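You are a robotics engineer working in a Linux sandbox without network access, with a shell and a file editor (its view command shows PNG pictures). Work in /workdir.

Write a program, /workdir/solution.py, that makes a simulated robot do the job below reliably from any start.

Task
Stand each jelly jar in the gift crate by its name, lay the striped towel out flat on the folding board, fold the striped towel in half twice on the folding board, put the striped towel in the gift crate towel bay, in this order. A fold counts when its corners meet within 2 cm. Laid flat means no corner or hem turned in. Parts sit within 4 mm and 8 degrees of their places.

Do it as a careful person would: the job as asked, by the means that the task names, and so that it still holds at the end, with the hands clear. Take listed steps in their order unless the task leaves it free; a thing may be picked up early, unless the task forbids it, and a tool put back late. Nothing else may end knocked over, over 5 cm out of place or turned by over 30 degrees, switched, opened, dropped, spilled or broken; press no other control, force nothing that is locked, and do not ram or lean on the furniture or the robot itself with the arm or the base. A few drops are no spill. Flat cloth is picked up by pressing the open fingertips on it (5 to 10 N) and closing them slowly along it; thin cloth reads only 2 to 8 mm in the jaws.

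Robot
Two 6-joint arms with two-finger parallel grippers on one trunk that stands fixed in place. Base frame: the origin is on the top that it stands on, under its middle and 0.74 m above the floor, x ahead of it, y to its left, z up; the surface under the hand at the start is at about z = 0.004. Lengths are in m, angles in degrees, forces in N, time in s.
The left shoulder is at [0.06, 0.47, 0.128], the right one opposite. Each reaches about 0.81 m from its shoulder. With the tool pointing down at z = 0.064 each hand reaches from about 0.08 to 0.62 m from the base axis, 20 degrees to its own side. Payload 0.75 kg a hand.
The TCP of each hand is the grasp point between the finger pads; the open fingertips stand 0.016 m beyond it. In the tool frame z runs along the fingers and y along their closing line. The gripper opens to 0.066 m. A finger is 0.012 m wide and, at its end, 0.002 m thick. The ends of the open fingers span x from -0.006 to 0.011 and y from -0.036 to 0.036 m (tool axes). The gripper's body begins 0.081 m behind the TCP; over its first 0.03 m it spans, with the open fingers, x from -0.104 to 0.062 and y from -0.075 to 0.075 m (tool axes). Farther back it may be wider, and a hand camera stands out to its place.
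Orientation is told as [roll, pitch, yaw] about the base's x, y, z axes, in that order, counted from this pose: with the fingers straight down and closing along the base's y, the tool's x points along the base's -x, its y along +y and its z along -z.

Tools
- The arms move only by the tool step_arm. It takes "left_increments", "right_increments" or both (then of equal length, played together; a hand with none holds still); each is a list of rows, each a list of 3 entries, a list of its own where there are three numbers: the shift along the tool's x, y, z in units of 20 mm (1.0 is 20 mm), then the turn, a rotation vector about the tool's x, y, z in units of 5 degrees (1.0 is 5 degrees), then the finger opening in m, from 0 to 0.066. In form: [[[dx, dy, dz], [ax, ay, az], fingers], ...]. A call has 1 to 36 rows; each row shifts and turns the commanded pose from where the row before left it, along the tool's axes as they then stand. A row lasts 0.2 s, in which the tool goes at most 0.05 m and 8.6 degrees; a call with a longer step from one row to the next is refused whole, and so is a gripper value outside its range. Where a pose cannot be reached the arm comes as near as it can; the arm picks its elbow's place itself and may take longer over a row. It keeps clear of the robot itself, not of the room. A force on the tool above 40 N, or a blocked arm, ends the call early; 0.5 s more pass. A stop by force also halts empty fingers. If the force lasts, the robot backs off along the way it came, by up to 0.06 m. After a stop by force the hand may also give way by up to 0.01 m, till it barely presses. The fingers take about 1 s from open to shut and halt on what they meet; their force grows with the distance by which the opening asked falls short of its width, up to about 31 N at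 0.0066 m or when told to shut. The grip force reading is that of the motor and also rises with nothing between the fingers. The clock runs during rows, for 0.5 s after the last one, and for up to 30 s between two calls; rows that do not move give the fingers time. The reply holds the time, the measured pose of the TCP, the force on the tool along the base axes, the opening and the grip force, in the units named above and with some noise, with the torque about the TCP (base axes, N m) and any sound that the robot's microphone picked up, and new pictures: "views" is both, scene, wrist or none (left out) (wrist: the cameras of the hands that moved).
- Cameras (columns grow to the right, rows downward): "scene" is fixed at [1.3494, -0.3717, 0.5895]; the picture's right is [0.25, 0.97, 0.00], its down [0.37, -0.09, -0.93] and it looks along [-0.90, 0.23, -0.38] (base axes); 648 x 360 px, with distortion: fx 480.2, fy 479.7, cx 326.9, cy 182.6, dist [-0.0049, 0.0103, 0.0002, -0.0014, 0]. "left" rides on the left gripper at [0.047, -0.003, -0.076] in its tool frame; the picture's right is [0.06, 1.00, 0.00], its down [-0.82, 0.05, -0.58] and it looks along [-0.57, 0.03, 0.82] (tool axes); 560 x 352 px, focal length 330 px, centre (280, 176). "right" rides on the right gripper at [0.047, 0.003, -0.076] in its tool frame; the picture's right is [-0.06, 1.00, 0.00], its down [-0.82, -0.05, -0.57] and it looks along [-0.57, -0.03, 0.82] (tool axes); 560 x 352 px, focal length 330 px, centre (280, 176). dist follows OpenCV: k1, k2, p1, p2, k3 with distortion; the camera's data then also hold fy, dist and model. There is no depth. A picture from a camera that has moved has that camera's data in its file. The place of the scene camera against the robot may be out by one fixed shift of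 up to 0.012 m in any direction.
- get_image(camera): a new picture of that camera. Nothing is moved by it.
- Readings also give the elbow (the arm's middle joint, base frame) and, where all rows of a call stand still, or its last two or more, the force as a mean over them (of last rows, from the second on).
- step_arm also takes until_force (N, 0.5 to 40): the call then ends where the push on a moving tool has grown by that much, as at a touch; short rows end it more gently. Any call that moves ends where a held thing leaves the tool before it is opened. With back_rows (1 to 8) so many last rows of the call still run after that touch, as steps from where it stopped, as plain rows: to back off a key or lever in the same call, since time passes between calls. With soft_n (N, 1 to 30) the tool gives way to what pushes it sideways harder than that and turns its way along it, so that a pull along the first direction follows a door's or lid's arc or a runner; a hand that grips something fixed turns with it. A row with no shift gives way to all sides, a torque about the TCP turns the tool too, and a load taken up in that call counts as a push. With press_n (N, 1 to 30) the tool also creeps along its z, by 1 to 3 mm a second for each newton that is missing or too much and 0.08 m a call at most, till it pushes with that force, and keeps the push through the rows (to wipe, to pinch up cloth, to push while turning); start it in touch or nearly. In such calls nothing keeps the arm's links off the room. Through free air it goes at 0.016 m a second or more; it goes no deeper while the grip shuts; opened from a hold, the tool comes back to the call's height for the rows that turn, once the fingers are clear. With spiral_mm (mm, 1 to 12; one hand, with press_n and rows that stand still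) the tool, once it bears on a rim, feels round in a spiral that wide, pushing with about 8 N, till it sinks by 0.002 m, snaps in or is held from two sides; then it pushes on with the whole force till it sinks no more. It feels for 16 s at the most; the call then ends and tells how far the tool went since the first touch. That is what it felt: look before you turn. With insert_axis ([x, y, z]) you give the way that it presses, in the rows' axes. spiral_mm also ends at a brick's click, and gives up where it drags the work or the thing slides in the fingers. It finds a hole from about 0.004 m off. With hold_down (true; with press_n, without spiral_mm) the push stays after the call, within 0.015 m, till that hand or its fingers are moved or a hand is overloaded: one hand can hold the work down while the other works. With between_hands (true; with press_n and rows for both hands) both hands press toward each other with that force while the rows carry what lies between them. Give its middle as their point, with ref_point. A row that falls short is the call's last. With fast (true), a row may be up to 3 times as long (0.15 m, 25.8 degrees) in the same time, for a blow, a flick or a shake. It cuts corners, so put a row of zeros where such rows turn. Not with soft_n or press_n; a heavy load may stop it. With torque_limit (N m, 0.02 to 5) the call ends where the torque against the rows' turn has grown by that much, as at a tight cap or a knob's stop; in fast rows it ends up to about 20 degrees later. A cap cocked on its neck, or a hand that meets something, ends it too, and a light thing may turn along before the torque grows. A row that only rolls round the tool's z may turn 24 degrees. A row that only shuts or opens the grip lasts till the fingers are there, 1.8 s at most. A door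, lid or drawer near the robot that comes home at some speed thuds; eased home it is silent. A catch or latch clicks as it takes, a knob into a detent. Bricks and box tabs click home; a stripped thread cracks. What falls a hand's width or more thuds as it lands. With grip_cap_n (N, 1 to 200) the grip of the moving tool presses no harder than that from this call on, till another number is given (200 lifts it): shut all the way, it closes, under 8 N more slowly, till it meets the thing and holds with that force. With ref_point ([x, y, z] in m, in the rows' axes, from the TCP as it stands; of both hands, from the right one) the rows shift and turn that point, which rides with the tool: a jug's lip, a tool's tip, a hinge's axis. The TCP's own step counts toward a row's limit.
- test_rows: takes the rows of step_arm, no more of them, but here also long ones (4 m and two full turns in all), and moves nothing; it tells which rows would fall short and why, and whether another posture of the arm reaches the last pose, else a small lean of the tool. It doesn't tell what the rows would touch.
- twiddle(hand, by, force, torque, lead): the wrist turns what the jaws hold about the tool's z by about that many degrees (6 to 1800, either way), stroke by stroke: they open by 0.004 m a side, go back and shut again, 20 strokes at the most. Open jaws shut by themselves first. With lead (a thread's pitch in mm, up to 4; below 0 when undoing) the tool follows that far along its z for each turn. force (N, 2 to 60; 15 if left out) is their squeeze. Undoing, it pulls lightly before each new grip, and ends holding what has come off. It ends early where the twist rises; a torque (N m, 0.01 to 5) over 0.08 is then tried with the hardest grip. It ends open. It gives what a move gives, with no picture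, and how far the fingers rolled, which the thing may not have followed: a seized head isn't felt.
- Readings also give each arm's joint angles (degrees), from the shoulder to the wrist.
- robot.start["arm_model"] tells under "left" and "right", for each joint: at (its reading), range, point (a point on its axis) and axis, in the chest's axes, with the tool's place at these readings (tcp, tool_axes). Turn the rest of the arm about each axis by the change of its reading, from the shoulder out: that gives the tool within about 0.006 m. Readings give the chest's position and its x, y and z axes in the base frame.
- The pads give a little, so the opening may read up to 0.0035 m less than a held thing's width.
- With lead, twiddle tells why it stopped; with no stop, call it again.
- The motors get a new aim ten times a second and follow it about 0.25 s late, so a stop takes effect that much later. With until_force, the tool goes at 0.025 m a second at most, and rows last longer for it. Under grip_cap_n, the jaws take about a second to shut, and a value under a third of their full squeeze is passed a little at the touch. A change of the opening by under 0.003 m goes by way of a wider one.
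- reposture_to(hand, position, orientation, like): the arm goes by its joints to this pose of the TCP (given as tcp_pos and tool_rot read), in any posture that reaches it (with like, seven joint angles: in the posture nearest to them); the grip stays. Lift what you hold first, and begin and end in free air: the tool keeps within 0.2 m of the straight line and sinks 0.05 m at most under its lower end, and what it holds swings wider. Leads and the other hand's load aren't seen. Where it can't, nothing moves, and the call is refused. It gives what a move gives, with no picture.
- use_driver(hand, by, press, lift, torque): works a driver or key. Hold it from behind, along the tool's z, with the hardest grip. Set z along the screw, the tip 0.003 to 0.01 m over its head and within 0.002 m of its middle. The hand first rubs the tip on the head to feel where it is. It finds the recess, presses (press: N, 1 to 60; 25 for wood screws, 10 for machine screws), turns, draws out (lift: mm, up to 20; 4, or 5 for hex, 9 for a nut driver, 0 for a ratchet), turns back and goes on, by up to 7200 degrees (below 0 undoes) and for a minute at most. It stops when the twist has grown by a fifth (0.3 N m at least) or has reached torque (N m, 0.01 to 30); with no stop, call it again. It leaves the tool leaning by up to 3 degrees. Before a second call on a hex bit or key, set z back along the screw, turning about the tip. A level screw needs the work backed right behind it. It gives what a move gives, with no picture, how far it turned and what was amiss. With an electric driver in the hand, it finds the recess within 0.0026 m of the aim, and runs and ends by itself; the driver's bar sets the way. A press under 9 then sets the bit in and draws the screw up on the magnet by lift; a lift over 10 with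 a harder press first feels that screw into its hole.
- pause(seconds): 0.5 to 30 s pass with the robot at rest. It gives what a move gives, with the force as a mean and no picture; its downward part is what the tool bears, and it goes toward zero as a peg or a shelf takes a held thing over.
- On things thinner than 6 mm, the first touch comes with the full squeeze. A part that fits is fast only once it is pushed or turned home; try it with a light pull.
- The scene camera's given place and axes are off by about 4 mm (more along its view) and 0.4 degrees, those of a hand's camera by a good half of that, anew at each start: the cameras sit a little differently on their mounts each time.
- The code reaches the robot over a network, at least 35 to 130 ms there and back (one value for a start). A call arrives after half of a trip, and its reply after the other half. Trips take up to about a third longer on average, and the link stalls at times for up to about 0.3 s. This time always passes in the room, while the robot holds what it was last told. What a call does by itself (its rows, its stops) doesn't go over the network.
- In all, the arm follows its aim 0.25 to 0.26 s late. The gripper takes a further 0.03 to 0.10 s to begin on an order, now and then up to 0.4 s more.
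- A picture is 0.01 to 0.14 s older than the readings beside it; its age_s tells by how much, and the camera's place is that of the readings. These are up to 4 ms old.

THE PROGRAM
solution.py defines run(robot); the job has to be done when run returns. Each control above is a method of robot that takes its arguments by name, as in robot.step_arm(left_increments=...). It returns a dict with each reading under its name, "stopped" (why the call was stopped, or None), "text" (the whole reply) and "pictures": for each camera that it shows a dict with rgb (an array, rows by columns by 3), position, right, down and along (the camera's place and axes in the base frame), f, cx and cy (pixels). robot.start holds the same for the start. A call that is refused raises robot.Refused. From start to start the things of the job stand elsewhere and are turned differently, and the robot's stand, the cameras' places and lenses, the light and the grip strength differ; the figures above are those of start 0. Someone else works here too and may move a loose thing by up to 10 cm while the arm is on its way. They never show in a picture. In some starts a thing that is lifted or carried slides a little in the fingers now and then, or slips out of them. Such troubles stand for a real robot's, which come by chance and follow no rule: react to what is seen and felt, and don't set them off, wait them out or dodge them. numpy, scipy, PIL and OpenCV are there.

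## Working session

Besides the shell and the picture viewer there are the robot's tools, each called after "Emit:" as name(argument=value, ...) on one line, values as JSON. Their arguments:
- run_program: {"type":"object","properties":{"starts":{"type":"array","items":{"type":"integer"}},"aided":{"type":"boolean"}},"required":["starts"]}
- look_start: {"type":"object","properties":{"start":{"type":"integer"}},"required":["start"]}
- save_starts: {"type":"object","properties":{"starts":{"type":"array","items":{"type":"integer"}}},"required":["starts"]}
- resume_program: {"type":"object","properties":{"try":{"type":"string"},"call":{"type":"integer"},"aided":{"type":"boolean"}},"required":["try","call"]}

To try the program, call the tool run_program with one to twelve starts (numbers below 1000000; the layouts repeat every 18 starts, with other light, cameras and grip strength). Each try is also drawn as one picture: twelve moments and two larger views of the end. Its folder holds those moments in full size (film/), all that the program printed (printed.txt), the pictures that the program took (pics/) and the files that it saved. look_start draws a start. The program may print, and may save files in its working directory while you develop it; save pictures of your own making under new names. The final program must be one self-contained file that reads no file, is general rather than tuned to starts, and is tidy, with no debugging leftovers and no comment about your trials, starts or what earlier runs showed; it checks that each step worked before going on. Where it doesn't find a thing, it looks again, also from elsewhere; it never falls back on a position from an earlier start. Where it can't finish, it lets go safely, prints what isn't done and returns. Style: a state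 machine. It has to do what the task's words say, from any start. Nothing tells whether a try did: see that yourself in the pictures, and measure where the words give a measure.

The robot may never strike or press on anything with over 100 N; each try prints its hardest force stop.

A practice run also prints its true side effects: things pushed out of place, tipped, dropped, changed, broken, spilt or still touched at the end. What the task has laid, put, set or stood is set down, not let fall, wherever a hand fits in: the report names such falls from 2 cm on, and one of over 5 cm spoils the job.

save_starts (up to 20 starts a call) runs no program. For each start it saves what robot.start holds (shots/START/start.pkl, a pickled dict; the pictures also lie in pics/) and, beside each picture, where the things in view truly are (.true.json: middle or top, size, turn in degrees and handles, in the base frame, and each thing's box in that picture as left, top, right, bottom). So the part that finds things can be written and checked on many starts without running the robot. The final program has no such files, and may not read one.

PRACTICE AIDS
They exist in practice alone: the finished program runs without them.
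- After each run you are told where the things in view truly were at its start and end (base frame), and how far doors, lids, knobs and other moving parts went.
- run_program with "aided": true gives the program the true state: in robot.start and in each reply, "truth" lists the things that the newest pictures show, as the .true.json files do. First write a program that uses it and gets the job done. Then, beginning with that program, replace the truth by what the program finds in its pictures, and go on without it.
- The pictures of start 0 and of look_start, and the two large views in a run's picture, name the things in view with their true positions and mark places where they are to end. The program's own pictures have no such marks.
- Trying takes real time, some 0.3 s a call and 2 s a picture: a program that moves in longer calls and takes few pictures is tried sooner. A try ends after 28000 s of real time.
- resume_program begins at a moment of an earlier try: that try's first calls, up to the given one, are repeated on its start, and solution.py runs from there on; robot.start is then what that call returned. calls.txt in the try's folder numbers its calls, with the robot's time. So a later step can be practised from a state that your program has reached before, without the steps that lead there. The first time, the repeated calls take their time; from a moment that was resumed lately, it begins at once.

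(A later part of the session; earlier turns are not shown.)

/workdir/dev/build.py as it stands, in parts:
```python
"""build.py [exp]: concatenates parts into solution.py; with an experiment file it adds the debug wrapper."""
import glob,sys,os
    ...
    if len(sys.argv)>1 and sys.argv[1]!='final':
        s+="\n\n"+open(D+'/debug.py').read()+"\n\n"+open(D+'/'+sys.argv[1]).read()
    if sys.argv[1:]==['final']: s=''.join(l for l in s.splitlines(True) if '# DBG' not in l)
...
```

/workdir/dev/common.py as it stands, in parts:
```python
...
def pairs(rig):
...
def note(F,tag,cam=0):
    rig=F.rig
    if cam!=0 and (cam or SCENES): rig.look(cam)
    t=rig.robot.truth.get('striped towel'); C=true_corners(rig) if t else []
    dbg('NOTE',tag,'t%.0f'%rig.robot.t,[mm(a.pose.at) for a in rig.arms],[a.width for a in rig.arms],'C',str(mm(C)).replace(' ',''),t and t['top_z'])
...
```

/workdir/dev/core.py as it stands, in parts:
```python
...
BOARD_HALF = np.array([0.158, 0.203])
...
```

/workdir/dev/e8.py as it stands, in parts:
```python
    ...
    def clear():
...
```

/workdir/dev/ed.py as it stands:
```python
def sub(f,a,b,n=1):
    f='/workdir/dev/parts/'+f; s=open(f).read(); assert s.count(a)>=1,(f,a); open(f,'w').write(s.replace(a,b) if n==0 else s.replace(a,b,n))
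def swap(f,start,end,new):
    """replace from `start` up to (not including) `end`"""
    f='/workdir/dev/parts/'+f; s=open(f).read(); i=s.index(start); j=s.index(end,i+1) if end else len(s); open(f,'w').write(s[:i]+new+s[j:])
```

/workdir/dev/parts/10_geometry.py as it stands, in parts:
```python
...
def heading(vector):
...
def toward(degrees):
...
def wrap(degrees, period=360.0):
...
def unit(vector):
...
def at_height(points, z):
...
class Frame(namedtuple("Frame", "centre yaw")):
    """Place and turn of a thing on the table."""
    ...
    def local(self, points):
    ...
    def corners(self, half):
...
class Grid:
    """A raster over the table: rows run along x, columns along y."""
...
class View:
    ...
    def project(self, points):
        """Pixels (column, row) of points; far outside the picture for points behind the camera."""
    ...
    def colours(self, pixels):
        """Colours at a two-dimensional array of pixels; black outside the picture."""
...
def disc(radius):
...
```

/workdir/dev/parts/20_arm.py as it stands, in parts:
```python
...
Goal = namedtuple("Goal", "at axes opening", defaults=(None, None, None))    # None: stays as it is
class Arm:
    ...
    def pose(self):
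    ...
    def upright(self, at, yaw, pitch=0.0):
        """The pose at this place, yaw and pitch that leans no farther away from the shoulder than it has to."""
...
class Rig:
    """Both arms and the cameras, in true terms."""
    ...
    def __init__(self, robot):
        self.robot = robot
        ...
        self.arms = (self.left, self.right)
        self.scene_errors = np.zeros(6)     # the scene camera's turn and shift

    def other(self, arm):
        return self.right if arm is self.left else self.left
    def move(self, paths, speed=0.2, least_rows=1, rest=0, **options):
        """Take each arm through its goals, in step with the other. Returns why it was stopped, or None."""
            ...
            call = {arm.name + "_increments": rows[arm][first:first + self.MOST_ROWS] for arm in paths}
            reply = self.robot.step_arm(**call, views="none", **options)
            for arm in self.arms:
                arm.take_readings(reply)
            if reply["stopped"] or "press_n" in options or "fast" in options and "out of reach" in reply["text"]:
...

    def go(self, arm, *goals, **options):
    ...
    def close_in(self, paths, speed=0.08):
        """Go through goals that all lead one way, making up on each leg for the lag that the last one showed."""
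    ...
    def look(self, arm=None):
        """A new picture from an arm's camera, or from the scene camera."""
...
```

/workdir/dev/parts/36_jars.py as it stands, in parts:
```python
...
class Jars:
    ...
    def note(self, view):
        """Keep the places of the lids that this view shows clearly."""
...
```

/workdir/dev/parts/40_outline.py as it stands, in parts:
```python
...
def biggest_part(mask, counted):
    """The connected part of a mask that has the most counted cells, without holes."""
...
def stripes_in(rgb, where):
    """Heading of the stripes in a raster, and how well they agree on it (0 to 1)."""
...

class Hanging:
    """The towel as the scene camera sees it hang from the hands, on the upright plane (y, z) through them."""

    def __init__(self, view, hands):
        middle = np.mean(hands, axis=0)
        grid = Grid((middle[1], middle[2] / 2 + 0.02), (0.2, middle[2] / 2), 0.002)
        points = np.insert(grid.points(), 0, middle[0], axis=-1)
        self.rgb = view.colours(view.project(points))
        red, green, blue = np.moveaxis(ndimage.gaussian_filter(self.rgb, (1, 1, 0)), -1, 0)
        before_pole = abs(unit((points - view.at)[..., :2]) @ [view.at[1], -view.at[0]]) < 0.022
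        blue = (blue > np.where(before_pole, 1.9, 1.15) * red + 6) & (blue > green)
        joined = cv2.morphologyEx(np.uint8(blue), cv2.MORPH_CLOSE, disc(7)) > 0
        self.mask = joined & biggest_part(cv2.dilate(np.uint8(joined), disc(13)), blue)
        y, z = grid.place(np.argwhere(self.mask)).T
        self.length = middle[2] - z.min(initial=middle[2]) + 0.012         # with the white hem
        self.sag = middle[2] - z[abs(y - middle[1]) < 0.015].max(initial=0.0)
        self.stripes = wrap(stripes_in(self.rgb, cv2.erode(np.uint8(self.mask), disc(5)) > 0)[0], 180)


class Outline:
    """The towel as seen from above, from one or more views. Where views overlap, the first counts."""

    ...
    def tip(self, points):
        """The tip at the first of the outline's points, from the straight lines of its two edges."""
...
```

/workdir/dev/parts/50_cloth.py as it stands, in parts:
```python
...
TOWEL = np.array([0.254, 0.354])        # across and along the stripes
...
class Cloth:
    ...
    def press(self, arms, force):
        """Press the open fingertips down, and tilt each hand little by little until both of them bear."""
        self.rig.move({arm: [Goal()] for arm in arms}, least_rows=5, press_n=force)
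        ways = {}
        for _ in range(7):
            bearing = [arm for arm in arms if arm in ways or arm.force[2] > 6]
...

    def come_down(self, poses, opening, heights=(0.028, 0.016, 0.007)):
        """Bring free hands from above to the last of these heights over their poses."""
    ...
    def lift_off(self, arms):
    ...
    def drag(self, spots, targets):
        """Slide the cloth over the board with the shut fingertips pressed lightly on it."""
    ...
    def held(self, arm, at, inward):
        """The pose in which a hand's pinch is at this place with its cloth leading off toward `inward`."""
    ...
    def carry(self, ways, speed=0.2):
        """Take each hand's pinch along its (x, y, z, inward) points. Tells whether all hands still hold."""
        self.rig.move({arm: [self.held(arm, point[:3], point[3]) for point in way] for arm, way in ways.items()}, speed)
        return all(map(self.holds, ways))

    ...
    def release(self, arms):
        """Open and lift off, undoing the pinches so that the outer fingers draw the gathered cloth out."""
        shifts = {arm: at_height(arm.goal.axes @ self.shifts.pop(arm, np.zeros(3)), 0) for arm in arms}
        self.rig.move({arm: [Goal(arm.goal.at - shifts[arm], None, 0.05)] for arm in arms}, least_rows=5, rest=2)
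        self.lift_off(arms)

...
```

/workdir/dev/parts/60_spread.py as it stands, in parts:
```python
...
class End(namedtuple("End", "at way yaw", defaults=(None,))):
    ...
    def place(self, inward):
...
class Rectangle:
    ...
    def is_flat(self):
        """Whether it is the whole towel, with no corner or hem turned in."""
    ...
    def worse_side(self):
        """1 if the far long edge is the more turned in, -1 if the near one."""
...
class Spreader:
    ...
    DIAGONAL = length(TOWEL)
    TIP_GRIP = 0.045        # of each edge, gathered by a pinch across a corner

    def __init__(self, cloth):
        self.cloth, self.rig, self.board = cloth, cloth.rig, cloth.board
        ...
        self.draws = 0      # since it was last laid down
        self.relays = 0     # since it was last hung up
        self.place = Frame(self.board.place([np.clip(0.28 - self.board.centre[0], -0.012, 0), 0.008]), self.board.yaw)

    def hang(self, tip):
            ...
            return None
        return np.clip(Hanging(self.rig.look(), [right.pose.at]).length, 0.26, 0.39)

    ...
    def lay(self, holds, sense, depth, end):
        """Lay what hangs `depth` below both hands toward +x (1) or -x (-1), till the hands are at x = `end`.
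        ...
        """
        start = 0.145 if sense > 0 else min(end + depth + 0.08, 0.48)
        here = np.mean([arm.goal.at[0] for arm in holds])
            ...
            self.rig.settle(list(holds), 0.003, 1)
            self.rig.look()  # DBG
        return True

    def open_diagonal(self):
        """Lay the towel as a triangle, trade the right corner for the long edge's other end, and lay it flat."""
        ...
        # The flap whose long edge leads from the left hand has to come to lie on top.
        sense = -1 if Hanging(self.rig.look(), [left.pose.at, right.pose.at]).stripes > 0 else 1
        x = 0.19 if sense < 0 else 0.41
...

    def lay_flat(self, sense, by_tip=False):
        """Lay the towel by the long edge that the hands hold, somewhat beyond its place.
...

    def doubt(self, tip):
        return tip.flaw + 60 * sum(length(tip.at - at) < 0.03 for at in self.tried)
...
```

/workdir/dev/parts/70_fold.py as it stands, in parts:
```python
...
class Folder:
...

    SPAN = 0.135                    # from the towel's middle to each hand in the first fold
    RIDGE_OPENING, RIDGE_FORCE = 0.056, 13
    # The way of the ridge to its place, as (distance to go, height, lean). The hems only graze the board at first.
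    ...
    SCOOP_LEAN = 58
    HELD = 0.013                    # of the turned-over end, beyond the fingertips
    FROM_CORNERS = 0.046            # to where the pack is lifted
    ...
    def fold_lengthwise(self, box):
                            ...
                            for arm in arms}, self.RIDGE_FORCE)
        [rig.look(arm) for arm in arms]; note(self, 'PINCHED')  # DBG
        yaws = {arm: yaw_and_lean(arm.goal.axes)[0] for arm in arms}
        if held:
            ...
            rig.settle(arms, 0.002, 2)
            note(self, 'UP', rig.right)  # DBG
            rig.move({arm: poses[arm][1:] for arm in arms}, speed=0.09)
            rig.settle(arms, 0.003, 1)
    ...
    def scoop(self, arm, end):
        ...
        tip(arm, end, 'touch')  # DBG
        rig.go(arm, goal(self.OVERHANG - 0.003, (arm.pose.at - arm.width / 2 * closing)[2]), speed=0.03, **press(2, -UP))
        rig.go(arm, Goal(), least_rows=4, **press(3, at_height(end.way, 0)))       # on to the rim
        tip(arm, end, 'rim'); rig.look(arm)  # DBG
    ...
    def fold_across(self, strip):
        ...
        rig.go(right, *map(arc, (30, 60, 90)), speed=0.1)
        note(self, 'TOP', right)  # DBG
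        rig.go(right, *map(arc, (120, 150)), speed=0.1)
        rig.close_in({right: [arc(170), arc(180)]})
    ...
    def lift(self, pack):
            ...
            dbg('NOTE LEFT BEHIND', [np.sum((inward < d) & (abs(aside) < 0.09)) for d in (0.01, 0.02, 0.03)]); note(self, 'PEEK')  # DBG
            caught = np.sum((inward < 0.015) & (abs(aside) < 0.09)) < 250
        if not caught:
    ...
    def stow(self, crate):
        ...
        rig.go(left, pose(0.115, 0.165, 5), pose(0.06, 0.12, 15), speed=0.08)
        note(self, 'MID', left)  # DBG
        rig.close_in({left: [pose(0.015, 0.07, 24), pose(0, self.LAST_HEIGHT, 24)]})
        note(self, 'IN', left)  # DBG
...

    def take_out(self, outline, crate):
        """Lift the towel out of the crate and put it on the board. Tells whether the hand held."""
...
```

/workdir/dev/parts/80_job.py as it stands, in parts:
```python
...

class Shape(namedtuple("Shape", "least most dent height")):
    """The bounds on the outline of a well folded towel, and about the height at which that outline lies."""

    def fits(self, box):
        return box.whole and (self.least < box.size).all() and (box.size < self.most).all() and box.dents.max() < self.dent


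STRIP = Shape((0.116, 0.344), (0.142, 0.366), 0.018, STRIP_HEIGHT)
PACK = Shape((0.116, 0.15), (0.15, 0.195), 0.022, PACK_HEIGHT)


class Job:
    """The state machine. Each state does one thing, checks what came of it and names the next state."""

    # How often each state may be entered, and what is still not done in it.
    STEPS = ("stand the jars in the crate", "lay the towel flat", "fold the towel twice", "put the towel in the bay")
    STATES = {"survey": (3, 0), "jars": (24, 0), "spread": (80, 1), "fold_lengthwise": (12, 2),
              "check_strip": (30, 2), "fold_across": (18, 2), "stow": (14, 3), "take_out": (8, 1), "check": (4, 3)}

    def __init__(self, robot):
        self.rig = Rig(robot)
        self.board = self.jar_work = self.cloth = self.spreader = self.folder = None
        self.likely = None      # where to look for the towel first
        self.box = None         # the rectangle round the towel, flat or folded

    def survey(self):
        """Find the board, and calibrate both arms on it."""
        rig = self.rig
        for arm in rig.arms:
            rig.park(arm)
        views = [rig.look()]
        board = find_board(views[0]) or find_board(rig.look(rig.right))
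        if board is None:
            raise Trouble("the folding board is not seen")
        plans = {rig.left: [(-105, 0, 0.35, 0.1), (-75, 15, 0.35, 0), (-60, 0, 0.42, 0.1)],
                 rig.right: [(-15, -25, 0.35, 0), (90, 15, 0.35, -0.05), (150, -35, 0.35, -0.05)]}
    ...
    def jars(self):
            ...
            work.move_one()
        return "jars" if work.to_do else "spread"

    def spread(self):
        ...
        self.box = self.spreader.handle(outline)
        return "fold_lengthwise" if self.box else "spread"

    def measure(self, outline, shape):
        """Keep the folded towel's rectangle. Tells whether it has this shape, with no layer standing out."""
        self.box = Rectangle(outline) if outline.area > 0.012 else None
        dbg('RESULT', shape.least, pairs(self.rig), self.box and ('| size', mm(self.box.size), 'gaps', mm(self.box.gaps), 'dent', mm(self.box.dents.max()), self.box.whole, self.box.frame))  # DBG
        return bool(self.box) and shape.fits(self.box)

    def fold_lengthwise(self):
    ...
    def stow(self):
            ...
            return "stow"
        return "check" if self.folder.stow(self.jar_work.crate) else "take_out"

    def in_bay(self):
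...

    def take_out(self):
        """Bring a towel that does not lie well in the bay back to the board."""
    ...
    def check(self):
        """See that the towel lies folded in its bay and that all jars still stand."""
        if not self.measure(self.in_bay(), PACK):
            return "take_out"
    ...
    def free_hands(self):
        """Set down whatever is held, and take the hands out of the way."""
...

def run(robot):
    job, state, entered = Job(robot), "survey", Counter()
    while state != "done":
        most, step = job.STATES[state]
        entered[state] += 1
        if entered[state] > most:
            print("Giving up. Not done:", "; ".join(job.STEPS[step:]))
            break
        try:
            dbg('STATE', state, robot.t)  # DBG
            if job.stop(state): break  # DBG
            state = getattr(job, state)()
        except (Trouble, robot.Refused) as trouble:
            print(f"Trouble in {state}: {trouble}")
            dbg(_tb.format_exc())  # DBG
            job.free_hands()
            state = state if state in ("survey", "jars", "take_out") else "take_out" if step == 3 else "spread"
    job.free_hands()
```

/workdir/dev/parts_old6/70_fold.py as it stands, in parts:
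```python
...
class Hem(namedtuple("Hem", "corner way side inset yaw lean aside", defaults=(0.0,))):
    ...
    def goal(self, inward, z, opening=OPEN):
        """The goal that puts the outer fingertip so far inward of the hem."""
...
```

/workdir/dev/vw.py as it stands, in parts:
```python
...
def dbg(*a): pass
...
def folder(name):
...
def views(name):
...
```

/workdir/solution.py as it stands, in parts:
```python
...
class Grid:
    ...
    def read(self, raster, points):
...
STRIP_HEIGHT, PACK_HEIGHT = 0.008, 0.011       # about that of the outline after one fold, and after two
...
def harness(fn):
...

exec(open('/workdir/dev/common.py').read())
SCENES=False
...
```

```bash
cd /workdir/dev; cp parts_old8/20_arm.py parts_old8/50_cloth.py parts_old8/60_spread.py parts/; python - <<'E'
from ed import *
# ---- seeing
swap('40_outline.py','class Hanging:','class Outline:','''class Hanging:
    """The towel as the scene camera sees it hang, on the upright plane below `top` that faces this heading."""

    def __init__(self, view, top, facing):
        grid = Grid((0, top[2] / 2 + 0.02), (0.2, top[2] / 2), 0.002)
        aside, height = np.split(grid.points(), 2, axis=-1)
        points = np.concatenate([top[:2] + aside * toward(facing + 90), height], axis=-1)
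        rgb = view.colours(view.project(points))
        red, green, blue = np.moveaxis(ndimage.gaussian_filter(rgb, (1, 1, 0)), -1, 0)
        before_pole = abs(unit((points - view.at)[..., :2]) @ [view.at[1], -view.at[0]]) < 0.022
        blue = (blue > np.where(before_pole, 1.9, 1.15) * red + 6) & (blue > green)
        joined = cv2.morphologyEx(np.uint8(blue), cv2.MORPH_CLOSE, disc(7)) > 0
        mask = joined & biggest_part(cv2.dilate(np.uint8(joined), disc(13)), blue)
        self.length = top[2] - height[mask].min(initial=top[2]) + 0.012         # with the white hem
        self.stripes = wrap(stripes_in(rgb, cv2.erode(np.uint8(mask), disc(5)) > 0)[0], 180)


''')
# ---- cloth
sub('50_cloth.py','''Tells whether all hands still hold."""
        self.rig.move({arm: [self.held(arm, point[:3], point[3]) for point in way] for arm, way in ways.items()}, speed)
        return all(map(self.holds, ways))''','''Tells whether all got there and still hold."""
        paths = {arm: [self.held(arm, point[:3], point[3]) for point in way] for arm, way in ways.items()}
        return not self.rig.move(paths, speed) and all(map(self.holds, ways))''')
sub('50_cloth.py','''for arm in arms}, least_rows=5, rest=2)
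        self.lift_off(arms)''','''for arm in arms},
                      least_rows=5 if np.any(list(shifts.values())) else 1, rest=2)
        self.lift_off(arms)''')
# ---- spreading
sub('60_spread.py','''        return np.clip(Hanging(self.rig.look(), [right.pose.at]).length, 0.26, 0.39)''','''        view = self.rig.look()
        return np.clip(Hanging(view, right.pose.at, heading(view.at - right.pose.at)).length, 0.26, 0.39)''')
sub('60_spread.py','start = 0.145 if sense','start = 0.16 if sense')
sub('60_spread.py','''            self.rig.look()  # DBG
''','')
sub('60_spread.py','''    def open_diagonal(self):''','''    def far_stripes(self, holds):
        """The slope of the stripes on the far side of the hanging towel, turned to the scene camera if need be."""
        middle = np.array([0.28, np.mean([y for y, _ in holds.values()]), 0.28])
        view = self.rig.look()
        azimuth = heading(view.at - middle)
        frame = Frame(middle[:2], 30 * np.sign(azimuth) if abs(azimuth) > 50 else 0)
        if frame.yaw:
            self.cloth.carry({arm: [(*frame.place([0, y - middle[1]]), middle[2], ridge + frame.yaw)]
                              for arm, (y, ridge) in holds.items()})
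            view = self.rig.look()
        return Hanging(view, np.mean([arm.pose.at for arm in holds], axis=0), frame.yaw).stripes

    def open_diagonal(self):''')
sub('60_spread.py','Hanging(self.rig.look(), [left.pose.at, right.pose.at]).stripes > 0','self.far_stripes(holds) > 0')
swap('60_spread.py','    def lay_flat(','    def doubt(','''    def past_rim(self, side):
        """The x at which hands hold an edge so far past the far (1) or near (-1) rim that a turned hem clears it."""
        return max(self.board.centre[0] + side * (BOARD_HALF[0] + 0.025), self.NEAREST)

    def lay_flat(self, sense, by_tip=False):
        """Lay the towel by the long edge that the hands hold, with that edge past the board's rim.

        Its hem tends to come down turned under, and the rim combs it out as the towel is drawn back.
        """
        cloth, (left, right) = self.cloth, self.rig.arms
        y = self.place.centre[1]
        holds = {arm: (y + arm.side * (TOWEL[1] / 2 - 0.018), -90 * arm.side) for arm in (left, right)}
        if by_tip:
            holds[left] = (y + TOWEL[1] / 2 - self.TIP_GRIP, -90 - 35 * sense)
        if not self.lay(holds, sense, TOWEL[0] - (self.TIP_GRIP if by_tip else cloth.GATHERED), self.past_rim(sense)):
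            return False
        cloth.release([left, right])
        self.draws, self.turned = 0, sense
        return True

    def draw(self, box, side, x):
        """Draw the open towel by the corners of one long edge, and them apart, till the hands are at this x."""
        left, right = self.rig.arms
        tips = dict(zip((right, left), (box.tips[1], box.tips[2]) if side > 0 else (box.tips[0], box.tips[3])))
        spots = {arm: box.frame.local(tip.at) - [side * 0.018, arm.side * 0.02] for arm, tip in tips.items()}
        end = x - self.place.centre[0]
        self.draws += 1
        return self.cloth.drag({arm: box.frame.place(spot) for arm, spot in spots.items()},
                               {arm: self.place.place([end, spot[1] + arm.side * 0.012]) for arm, spot in spots.items()})

    def smooth(self, box):
        """Take a turned-in edge out past the board's rim, or draw the towel back from there to its place."""
        astray = self.place.local(box.frame.centre)[0]
        side = box.worse_side() if box.dents.max() > 0.012 else self.turned
        if abs(astray) < (0.02 if box.is_flat() else 0.035):
            return self.draw(box, side, self.past_rim(side) + 0.005 * side)
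        back = -np.sign(astray)
        if side == back and not box.is_flat():
            return self.draw(box, side, self.past_rim(side) + 0.005 * side)
        return self.draw(box, back, self.place.centre[0] + back * (box.size[0] / 2 - 0.012))

''')
sub('60_spread.py','''        if abs(astray) < (0.02 if box.is_flat() else 0.035):
            return self.draw(box, side, self.past_rim(side) + 0.005 * side)
        back = -np.sign(astray)
        if side == back and not box.is_flat():
            return self.draw(box, side, self.past_rim(side) + 0.005 * side)
        return self.draw(box, back, self.place.centre[0] + back * (box.size[0] / 2 - 0.012))
''','''        if abs(astray) > 0.02 if box.is_flat() else side * astray > 0.035:
            back = -np.sign(astray)
            return self.draw(box, back, self.place.centre[0] + back * (box.size[0] / 2 - 0.012))
        return self.draw(box, side, self.past_rim(side) + 0.008 * side)
''')
sub('60_spread.py','''    TIP_GRIP = 0.045        # of each edge, gathered by a pinch across a corner
''','''    TIP_GRIP = 0.045        # of each edge, gathered by a pinch across a corner
    NEAREST = 0.137         # the least x of a hand that keeps it clear of the pole and of its own shoulder
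''')
sub('60_spread.py','''        self.relays = 0     # since it was last hung up
''','''        self.relays = 0     # since it was last hung up
        self.turned = 1     # the side of the edge by which it was last laid down
''')
# ---- folding
sub('70_fold.py','SPAN = 0.135 ','SPAN = 0.155 '); sub('70_fold.py','0.056, 13','0.038, 13')
sub('70_fold.py','HELD = 0.013 ','HELD = 0.017 '); sub('70_fold.py','goal(self.OVERHANG - 0.003,','goal(self.OVERHANG - 0.009,')
sub('70_fold.py','rig.go(arm, Goal(), least_rows=4, **press(3, at_height(end.way, 0)))','rig.go(arm, Goal(), least_rows=6, **press(3, at_height(end.way, 0)))')
sub('70_fold.py','np.sum((inward < 0.015) & (abs(aside) < 0.09)) < 250','np.sum((inward < 0.03) & (abs(aside) < 0.09)) < 250')
sub('70_fold.py',"        [rig.look(arm) for arm in arms]; note(self, 'PINCHED')  # DBG\n","")
sub('70_fold.py',"            note(self, 'UP', rig.right)  # DBG\n","")
sub('70_fold.py',"        note(self, 'TOP', right)  # DBG\n","")
sub('70_fold.py',"        note(self, 'MID', left)  # DBG\n","")
sub('70_fold.py','''    def take_out(''','''    def pat(self, pack):
        """Smooth the pack's open end, which the grip has left puckered, outward to its corners."""
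        left, corner = self.rig.left, pack.corners[np.argmax(pack.corners @ [-1, 1])]
        inward = unit(pack.frame.centre - corner)
        at = lambda distance, z: at_height(corner + distance * inward, z)
        self.cloth.come_down({left: left.upright(at(0.065, 0.0), heading(inward))}, 0.03, (0.04, 0.022))
        self.rig.go(left, Goal(), least_rows=3, press_n=2)
        note(self, 'PAT1', left)  # DBG
        self.cloth.lift_off([left])
        self.rig.close_in({left: [Goal(at(0.03, z)) for z in (0.05, 0.022)]}, 0.15)
        self.rig.go(left, Goal(), least_rows=4, press_n=3)
        note(self, 'PAT2', left)  # DBG
        self.cloth.lift_off([left])

    def take_out(''')
E
sed -n 110,161p parts/10_geometry.py | head -5; grep -n "def \|^class " parts/33_crate.py parts/36_jars.py; sed -n '/def survey_crate/,/def search/p' parts/36_jars.py
```

```text
        """Pixels (column, row) of points; far outside the picture for points behind the camera."""
        seen = (np.asarray(points) - self.at) @ self.axes
        depth = np.maximum(seen[..., 2], 1e-6)
        x, y = np.clip(seen[..., 0] / depth, -2, 2), np.clip(seen[..., 1] / depth, -2, 2)
        k1, k2, p1, p2, k3 = self.distortion
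parts/33_crate.py:15:def around(raster, radius):
parts/33_crate.py:21:def shifted(raster, cells):
parts/33_crate.py:26:def on_ring(raster, radius):
parts/33_crate.py:31:def tint(rgb, flavour):
parts/33_crate.py:38:def lid_score(above, flavour, cell):
parts/33_crate.py:50:def hole_score(above, cell):
parts/33_crate.py:58:def fit_circle(view, centre, radius, level):
parts/33_crate.py:74:def find_lid(view, flavour, near, within):
parts/33_crate.py:90:def find_hole(view, near):
parts/33_crate.py:99:def find_crate(view, near, within):
parts/33_crate.py:116:def read_labels(view, crate):
parts/36_jars.py:3:class Jars:
parts/36_jars.py:14:    def __init__(self, rig, board):
parts/36_jars.py:22:    def look_down(self, arm, target, yaws, distance=0.42):
parts/36_jars.py:28:    def note(self, view):
parts/36_jars.py:36:    def survey_crate(self):
parts/36_jars.py:55:    def stands(self, view, flavour):
parts/36_jars.py:62:    def search(self):
parts/36_jars.py:78:    def clearance(self, arm, pose, flavour):
parts/36_jars.py:86:    def grasps(self, flavour):
parts/36_jars.py:100:    def see_lid(self, view, flavour, near, within):
parts/36_jars.py:105:    def approach(self, flavour, arm, pose):
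parts/36_jars.py:130:    def pick(self, flavour, arm):
parts/36_jars.py:142:    def holds(arm):
parts/36_jars.py:145:    def holding(self, arm, foot, yaw=None):
parts/36_jars.py:151:    def carry(self, arm, foot, **options):
parts/36_jars.py:154:    def foot_at(self, arm):
parts/36_jars.py:157:    def look_at_held(self, arm, flavour):
parts/36_jars.py:167:    def let_go(self, arm):
parts/36_jars.py:172:    def bring(self, arm, end, yaw):
parts/36_jars.py:181:    def set_aside(self, flavour, arm):
parts/36_jars.py:192:    def set_down(self, arm):
parts/36_jars.py:198:    def insert(self, flavour):
parts/36_jars.py:226:    def move_one(self):
    def survey_crate(self):
        """Find the crate beside the board, read its labels and see which jars stand by theirs."""
        left = self.rig.left
        for spot in ([0.03, 0.44], [0.03, 0.56], [-0.07, 0.44], [0.03, 0.32]):
            target = self.crate.place([0, 0.06]) if self.crate else self.board.place(spot)
            view = self.look_down(left, target, (0, -30, 30))
            fit, self.crate = find_crate(view, target, 0.13)
            if fit > 0.25:
                self.note(view)
                view = self.look_down(left, self.crate.place([0, 0.1]), (self.crate.yaw,), 0.3)
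                fit, self.crate = find_crate(view, self.crate.place([0, 0.1]), 0.03)
            dbg('CRATE', fit, self.crate)  # DBG
            if fit > 0.25:
                self.holes = read_labels(view, self.crate)
                self.to_do = [flavour for flavour in HUES if not self.stands(view, flavour)]
                return
            self.crate = None
        raise Trouble("the crate is nowhere to be seen")

    def stands(self, view, flavour):
        """Whether the view shows this jar standing in its hole."""
        seat = at_height(self.crate.place(HOLES[self.holes[flavour]]), CRATE_FLOOR + JAR_HEIGHT)
        lid = find_lid(view, flavour, seat, 0.02)
        dbg('STANDS', flavour, lid and (lid.at - seat, lid.radius / LID_RADIUS), TRUE(self.rig, flavour))  # DBG
        return bool(lid) and length(lid.at - seat) < 0.012 and abs(lid.radius / LID_RADIUS - 1) < 0.09

    def search(self):
```

```bash
cd /workdir/dev; python - <<'E'
from ed import *
sub('20_arm.py','''        self.scene_errors = np.zeros(6)     # the scene camera's turn and shift
''','''        self.scene_errors = np.zeros(6)     # the scene camera's turn and shift
        self.time = robot.start["time"]
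''')
sub('20_arm.py','''views="none", **options)
''','''views="none", **options)
            self.time = reply["time"]
''')
swap('80_job.py','class Shape(','    def survey(','''class Shape(namedtuple("Shape", "least most dent height")):
    """The bounds on the outline of a well folded towel, and about the height at which that outline lies."""

    def fits(self, box, slack):
        return (box.whole and (self.least < box.size + slack).all() and (box.size - slack < self.most).all()
                and box.dents.max() - slack < self.dent)


STRIP = Shape((0.12, 0.347), (0.135, 0.361), 0.0105, STRIP_HEIGHT)
PACK = Shape((0.12, 0.165), (0.1345, 0.186), 0.0095, PACK_HEIGHT)
LIFTED_PACK = Shape((0.116, 0.155), (0.14, 0.186), 0.014, PACK_HEIGHT)
ANY_PACK = Shape((0.11, 0.14), (0.16, 0.2), 0.04, PACK_HEIGHT)

# A state's step of the job, how often it may be entered for one folding, and where to go on from if it fails.
State = namedtuple("State", "step most fallback")


class Job:
    """The state machine. Each state does one thing, checks what came of it and names the next state."""

    STEPS = ("stand the jars in the crate", "lay the towel flat", "fold the towel twice", "put the towel in the bay")
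    STATES = {"survey": State(0, 3, "survey"), "jars": State(0, 24, "jars"), "spread": State(1, 60, "spread"),
              "fold_lengthwise": State(2, 1, "spread"), "check_strip": State(2, 8, "spread"),
              "fold_across": State(2, 7, "spread"), "stow": State(3, 4, "take_out"), "pat": State(3, 2, "take_out"),
              "check": State(3, 3, "take_out"), "take_out": State(1, 8, "take_out")}
    TIME_LIMIT = 1800       # after which the towel is not spread anew

    def __init__(self, robot):
        self.rig = Rig(robot)
        self.board = self.jar_work = self.cloth = self.spreader = self.folder = None
        self.likely = None      # where to look for the towel first
        self.box = None         # the rectangle round the towel, flat or folded
        self.entered = Counter()

''')
sub('80_job.py','''        return "fold_lengthwise" if self.box else "spread"
''','''        if self.box is None:
            return "spread"
        self.entered.clear()
        return "fold_lengthwise"
''')
sub('80_job.py','''with no layer standing out."""
''','''with no layer standing out.

        The less time is left to fold it anew, the more is let pass.
        """
''')
sub('80_job.py','shape.fits(self.box)','shape.fits(self.box, np.interp(self.rig.time, self.TIME_LIMIT - np.array([600, 100]), [0, 0.006]))')
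sub('80_job.py','''        return bool(self.box) and shape.fits(self.box, np.interp(self.rig.time, self.TIME_LIMIT - np.array([600, 100]), [0, 0.006]))''','''        slack = np.interp(self.TIME_LIMIT - self.rig.time, [100, 600], [0.006, 0])
        return bool(self.box) and shape.fits(self.box, slack)''')
sub('80_job.py','return "check" if self.folder.stow(','return "pat" if self.folder.stow(')
sub('80_job.py','''    def take_out(self):''','''    def pat(self):
        if not self.measure(self.in_bay(), ANY_PACK):
            return "take_out"
        self.folder.pat(self.box)
        return "check"

    def take_out(self):''')
sub('80_job.py','self.measure(self.in_bay(), PACK)','self.measure(self.in_bay(), LIFTED_PACK)')
swap('80_job.py','def run(robot):',None,'''def run(robot):
    job, state = Job(robot), "survey"
    while state != "done":
        step, most, fallback = job.STATES[state]
        job.entered[state] += 1
        worn_out = job.entered[state] > most
        if worn_out and fallback == state or step == 1 and job.rig.time > job.TIME_LIMIT:
            print("Giving up. Not done:", "; ".join(job.STEPS[step:]))
            break
        try:
            dbg('STATE', state, robot.t)  # DBG
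            if job.stop(state): break  # DBG
            state = fallback if worn_out else getattr(job, state)()
        except (Trouble, robot.Refused) as trouble:
            print(f"Trouble in {state}: {trouble}")
            dbg(_tb.format_exc())  # DBG
            job.free_hands()
            state = fallback
    job.free_hands()
''')
s=open('build.py').read()
s=s.replace('''open(D+'/'+sys.argv[1]).read()''','''open(D+'/'+sys.argv[1]).read().replace("exec(open('/workdir/dev/common.py').read())",open(D+'/common.py').read())''')
open('build.py','w').write(s)
s=open('common.py').read()
s=s.replace("    rig=F.rig\n","    rig=F.rig\n    if not rig.robot.truth: return\n")
open('common.py','w').write(s)
E
cat > e13.py <<'E'
exec(open('/workdir/dev/common.py').read())
SCENES=False
LIMIT=740
def stop(job,state):
    t=job.rig.robot.t
    if state!=getattr(job,'last',None): print('%s@%d'%(state[:7],t),end=' '); job.last=state
    return bool(job.rig.robot.truth) and (state in('spread','take_out') and t>LIMIT or t>LIMIT+170)
Job.stop=stop
_check=Job.check
def check(job):
    r=_check(job); print('[%s %s]'%(r,pairs(job.rig).split('spread')[-1][:3]),end=' ')
    return 'take_out' if r=='done' and job.rig.robot.truth and job.rig.robot.t<LIMIT-200 else r
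Job.check=check
run=harness(run)
E
python build.py e13.py; python -m pyflakes ../solution.py | head; cat > s2.py <<'E'
from vw import *
for s in (2,9,10,12):
    for i,v in enumerate(views('69_%d'%s)):
        L,R=(v.d['poses'][h][0] for h in('left','right'))
        if v.where.startswith('open_diagonal'): print(s,i,'diag',round(Hanging(v,(L+R)/2,0).stripes))
        if v.where.startswith('hang'): print(s,i,'hang %.3f true %.3f'%(Hanging(v,R,heading(v.at-R)).length,R[2]-v.C[:,2].min()))
E
python s2.py | tr '\n' ';'
```

```text
2019 lines
2 39 hang 0.395 true 0.364;2 42 diag -19;2 76 hang 0.370 true 0.334;2 79 diag 2;2 83 hang 0.302 true 0.309;2 86 diag -9;9 38 hang 0.363 true 0.347;9 41 diag 4;9 45 hang 0.282 true 0.286;9 48 diag -13;9 52 hang 0.348 true 0.338;9 55 diag 4;9 65 hang 0.386 true 0.340;9 69 diag -7;10 37 hang 0.271 true 0.286;10 40 diag -10;10 50 hang 0.376 true 0.353;10 53 diag -1;10 63 hang 0.368 true 0.365;10 66 diag 2;12 40 hang 0.266 true 0.281;12 46 hang 0.279 true 0.271;12 49 diag 16;12 63 hang 0.333 true 0.355;12 66 diag -25;12 72 hang 0.314 true 0.300;12 75 diag 32;12 80 hang 0.370 true 0.350;12 83 diag 4;12 93 hang 0.324 true 0.303;12 96 diag -24;python3.13: No module named pyflakes
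```

```bash
cd /workdir/dev; python - <<'E'
from ed import *
sub('80_job.py','"spread": State(1, 60, "spread")','"spread": State(1, 60, "take_out")')
sub('80_job.py','''        return "jars" if work.to_do else "spread"''','''        return "jars" if work.to_do else "check" if self.entered["check"] else "spread"''')
E
python build.py e13.py; grep -c "open('/workdir" ../solution.py
```

```text
2019 lines
0
```

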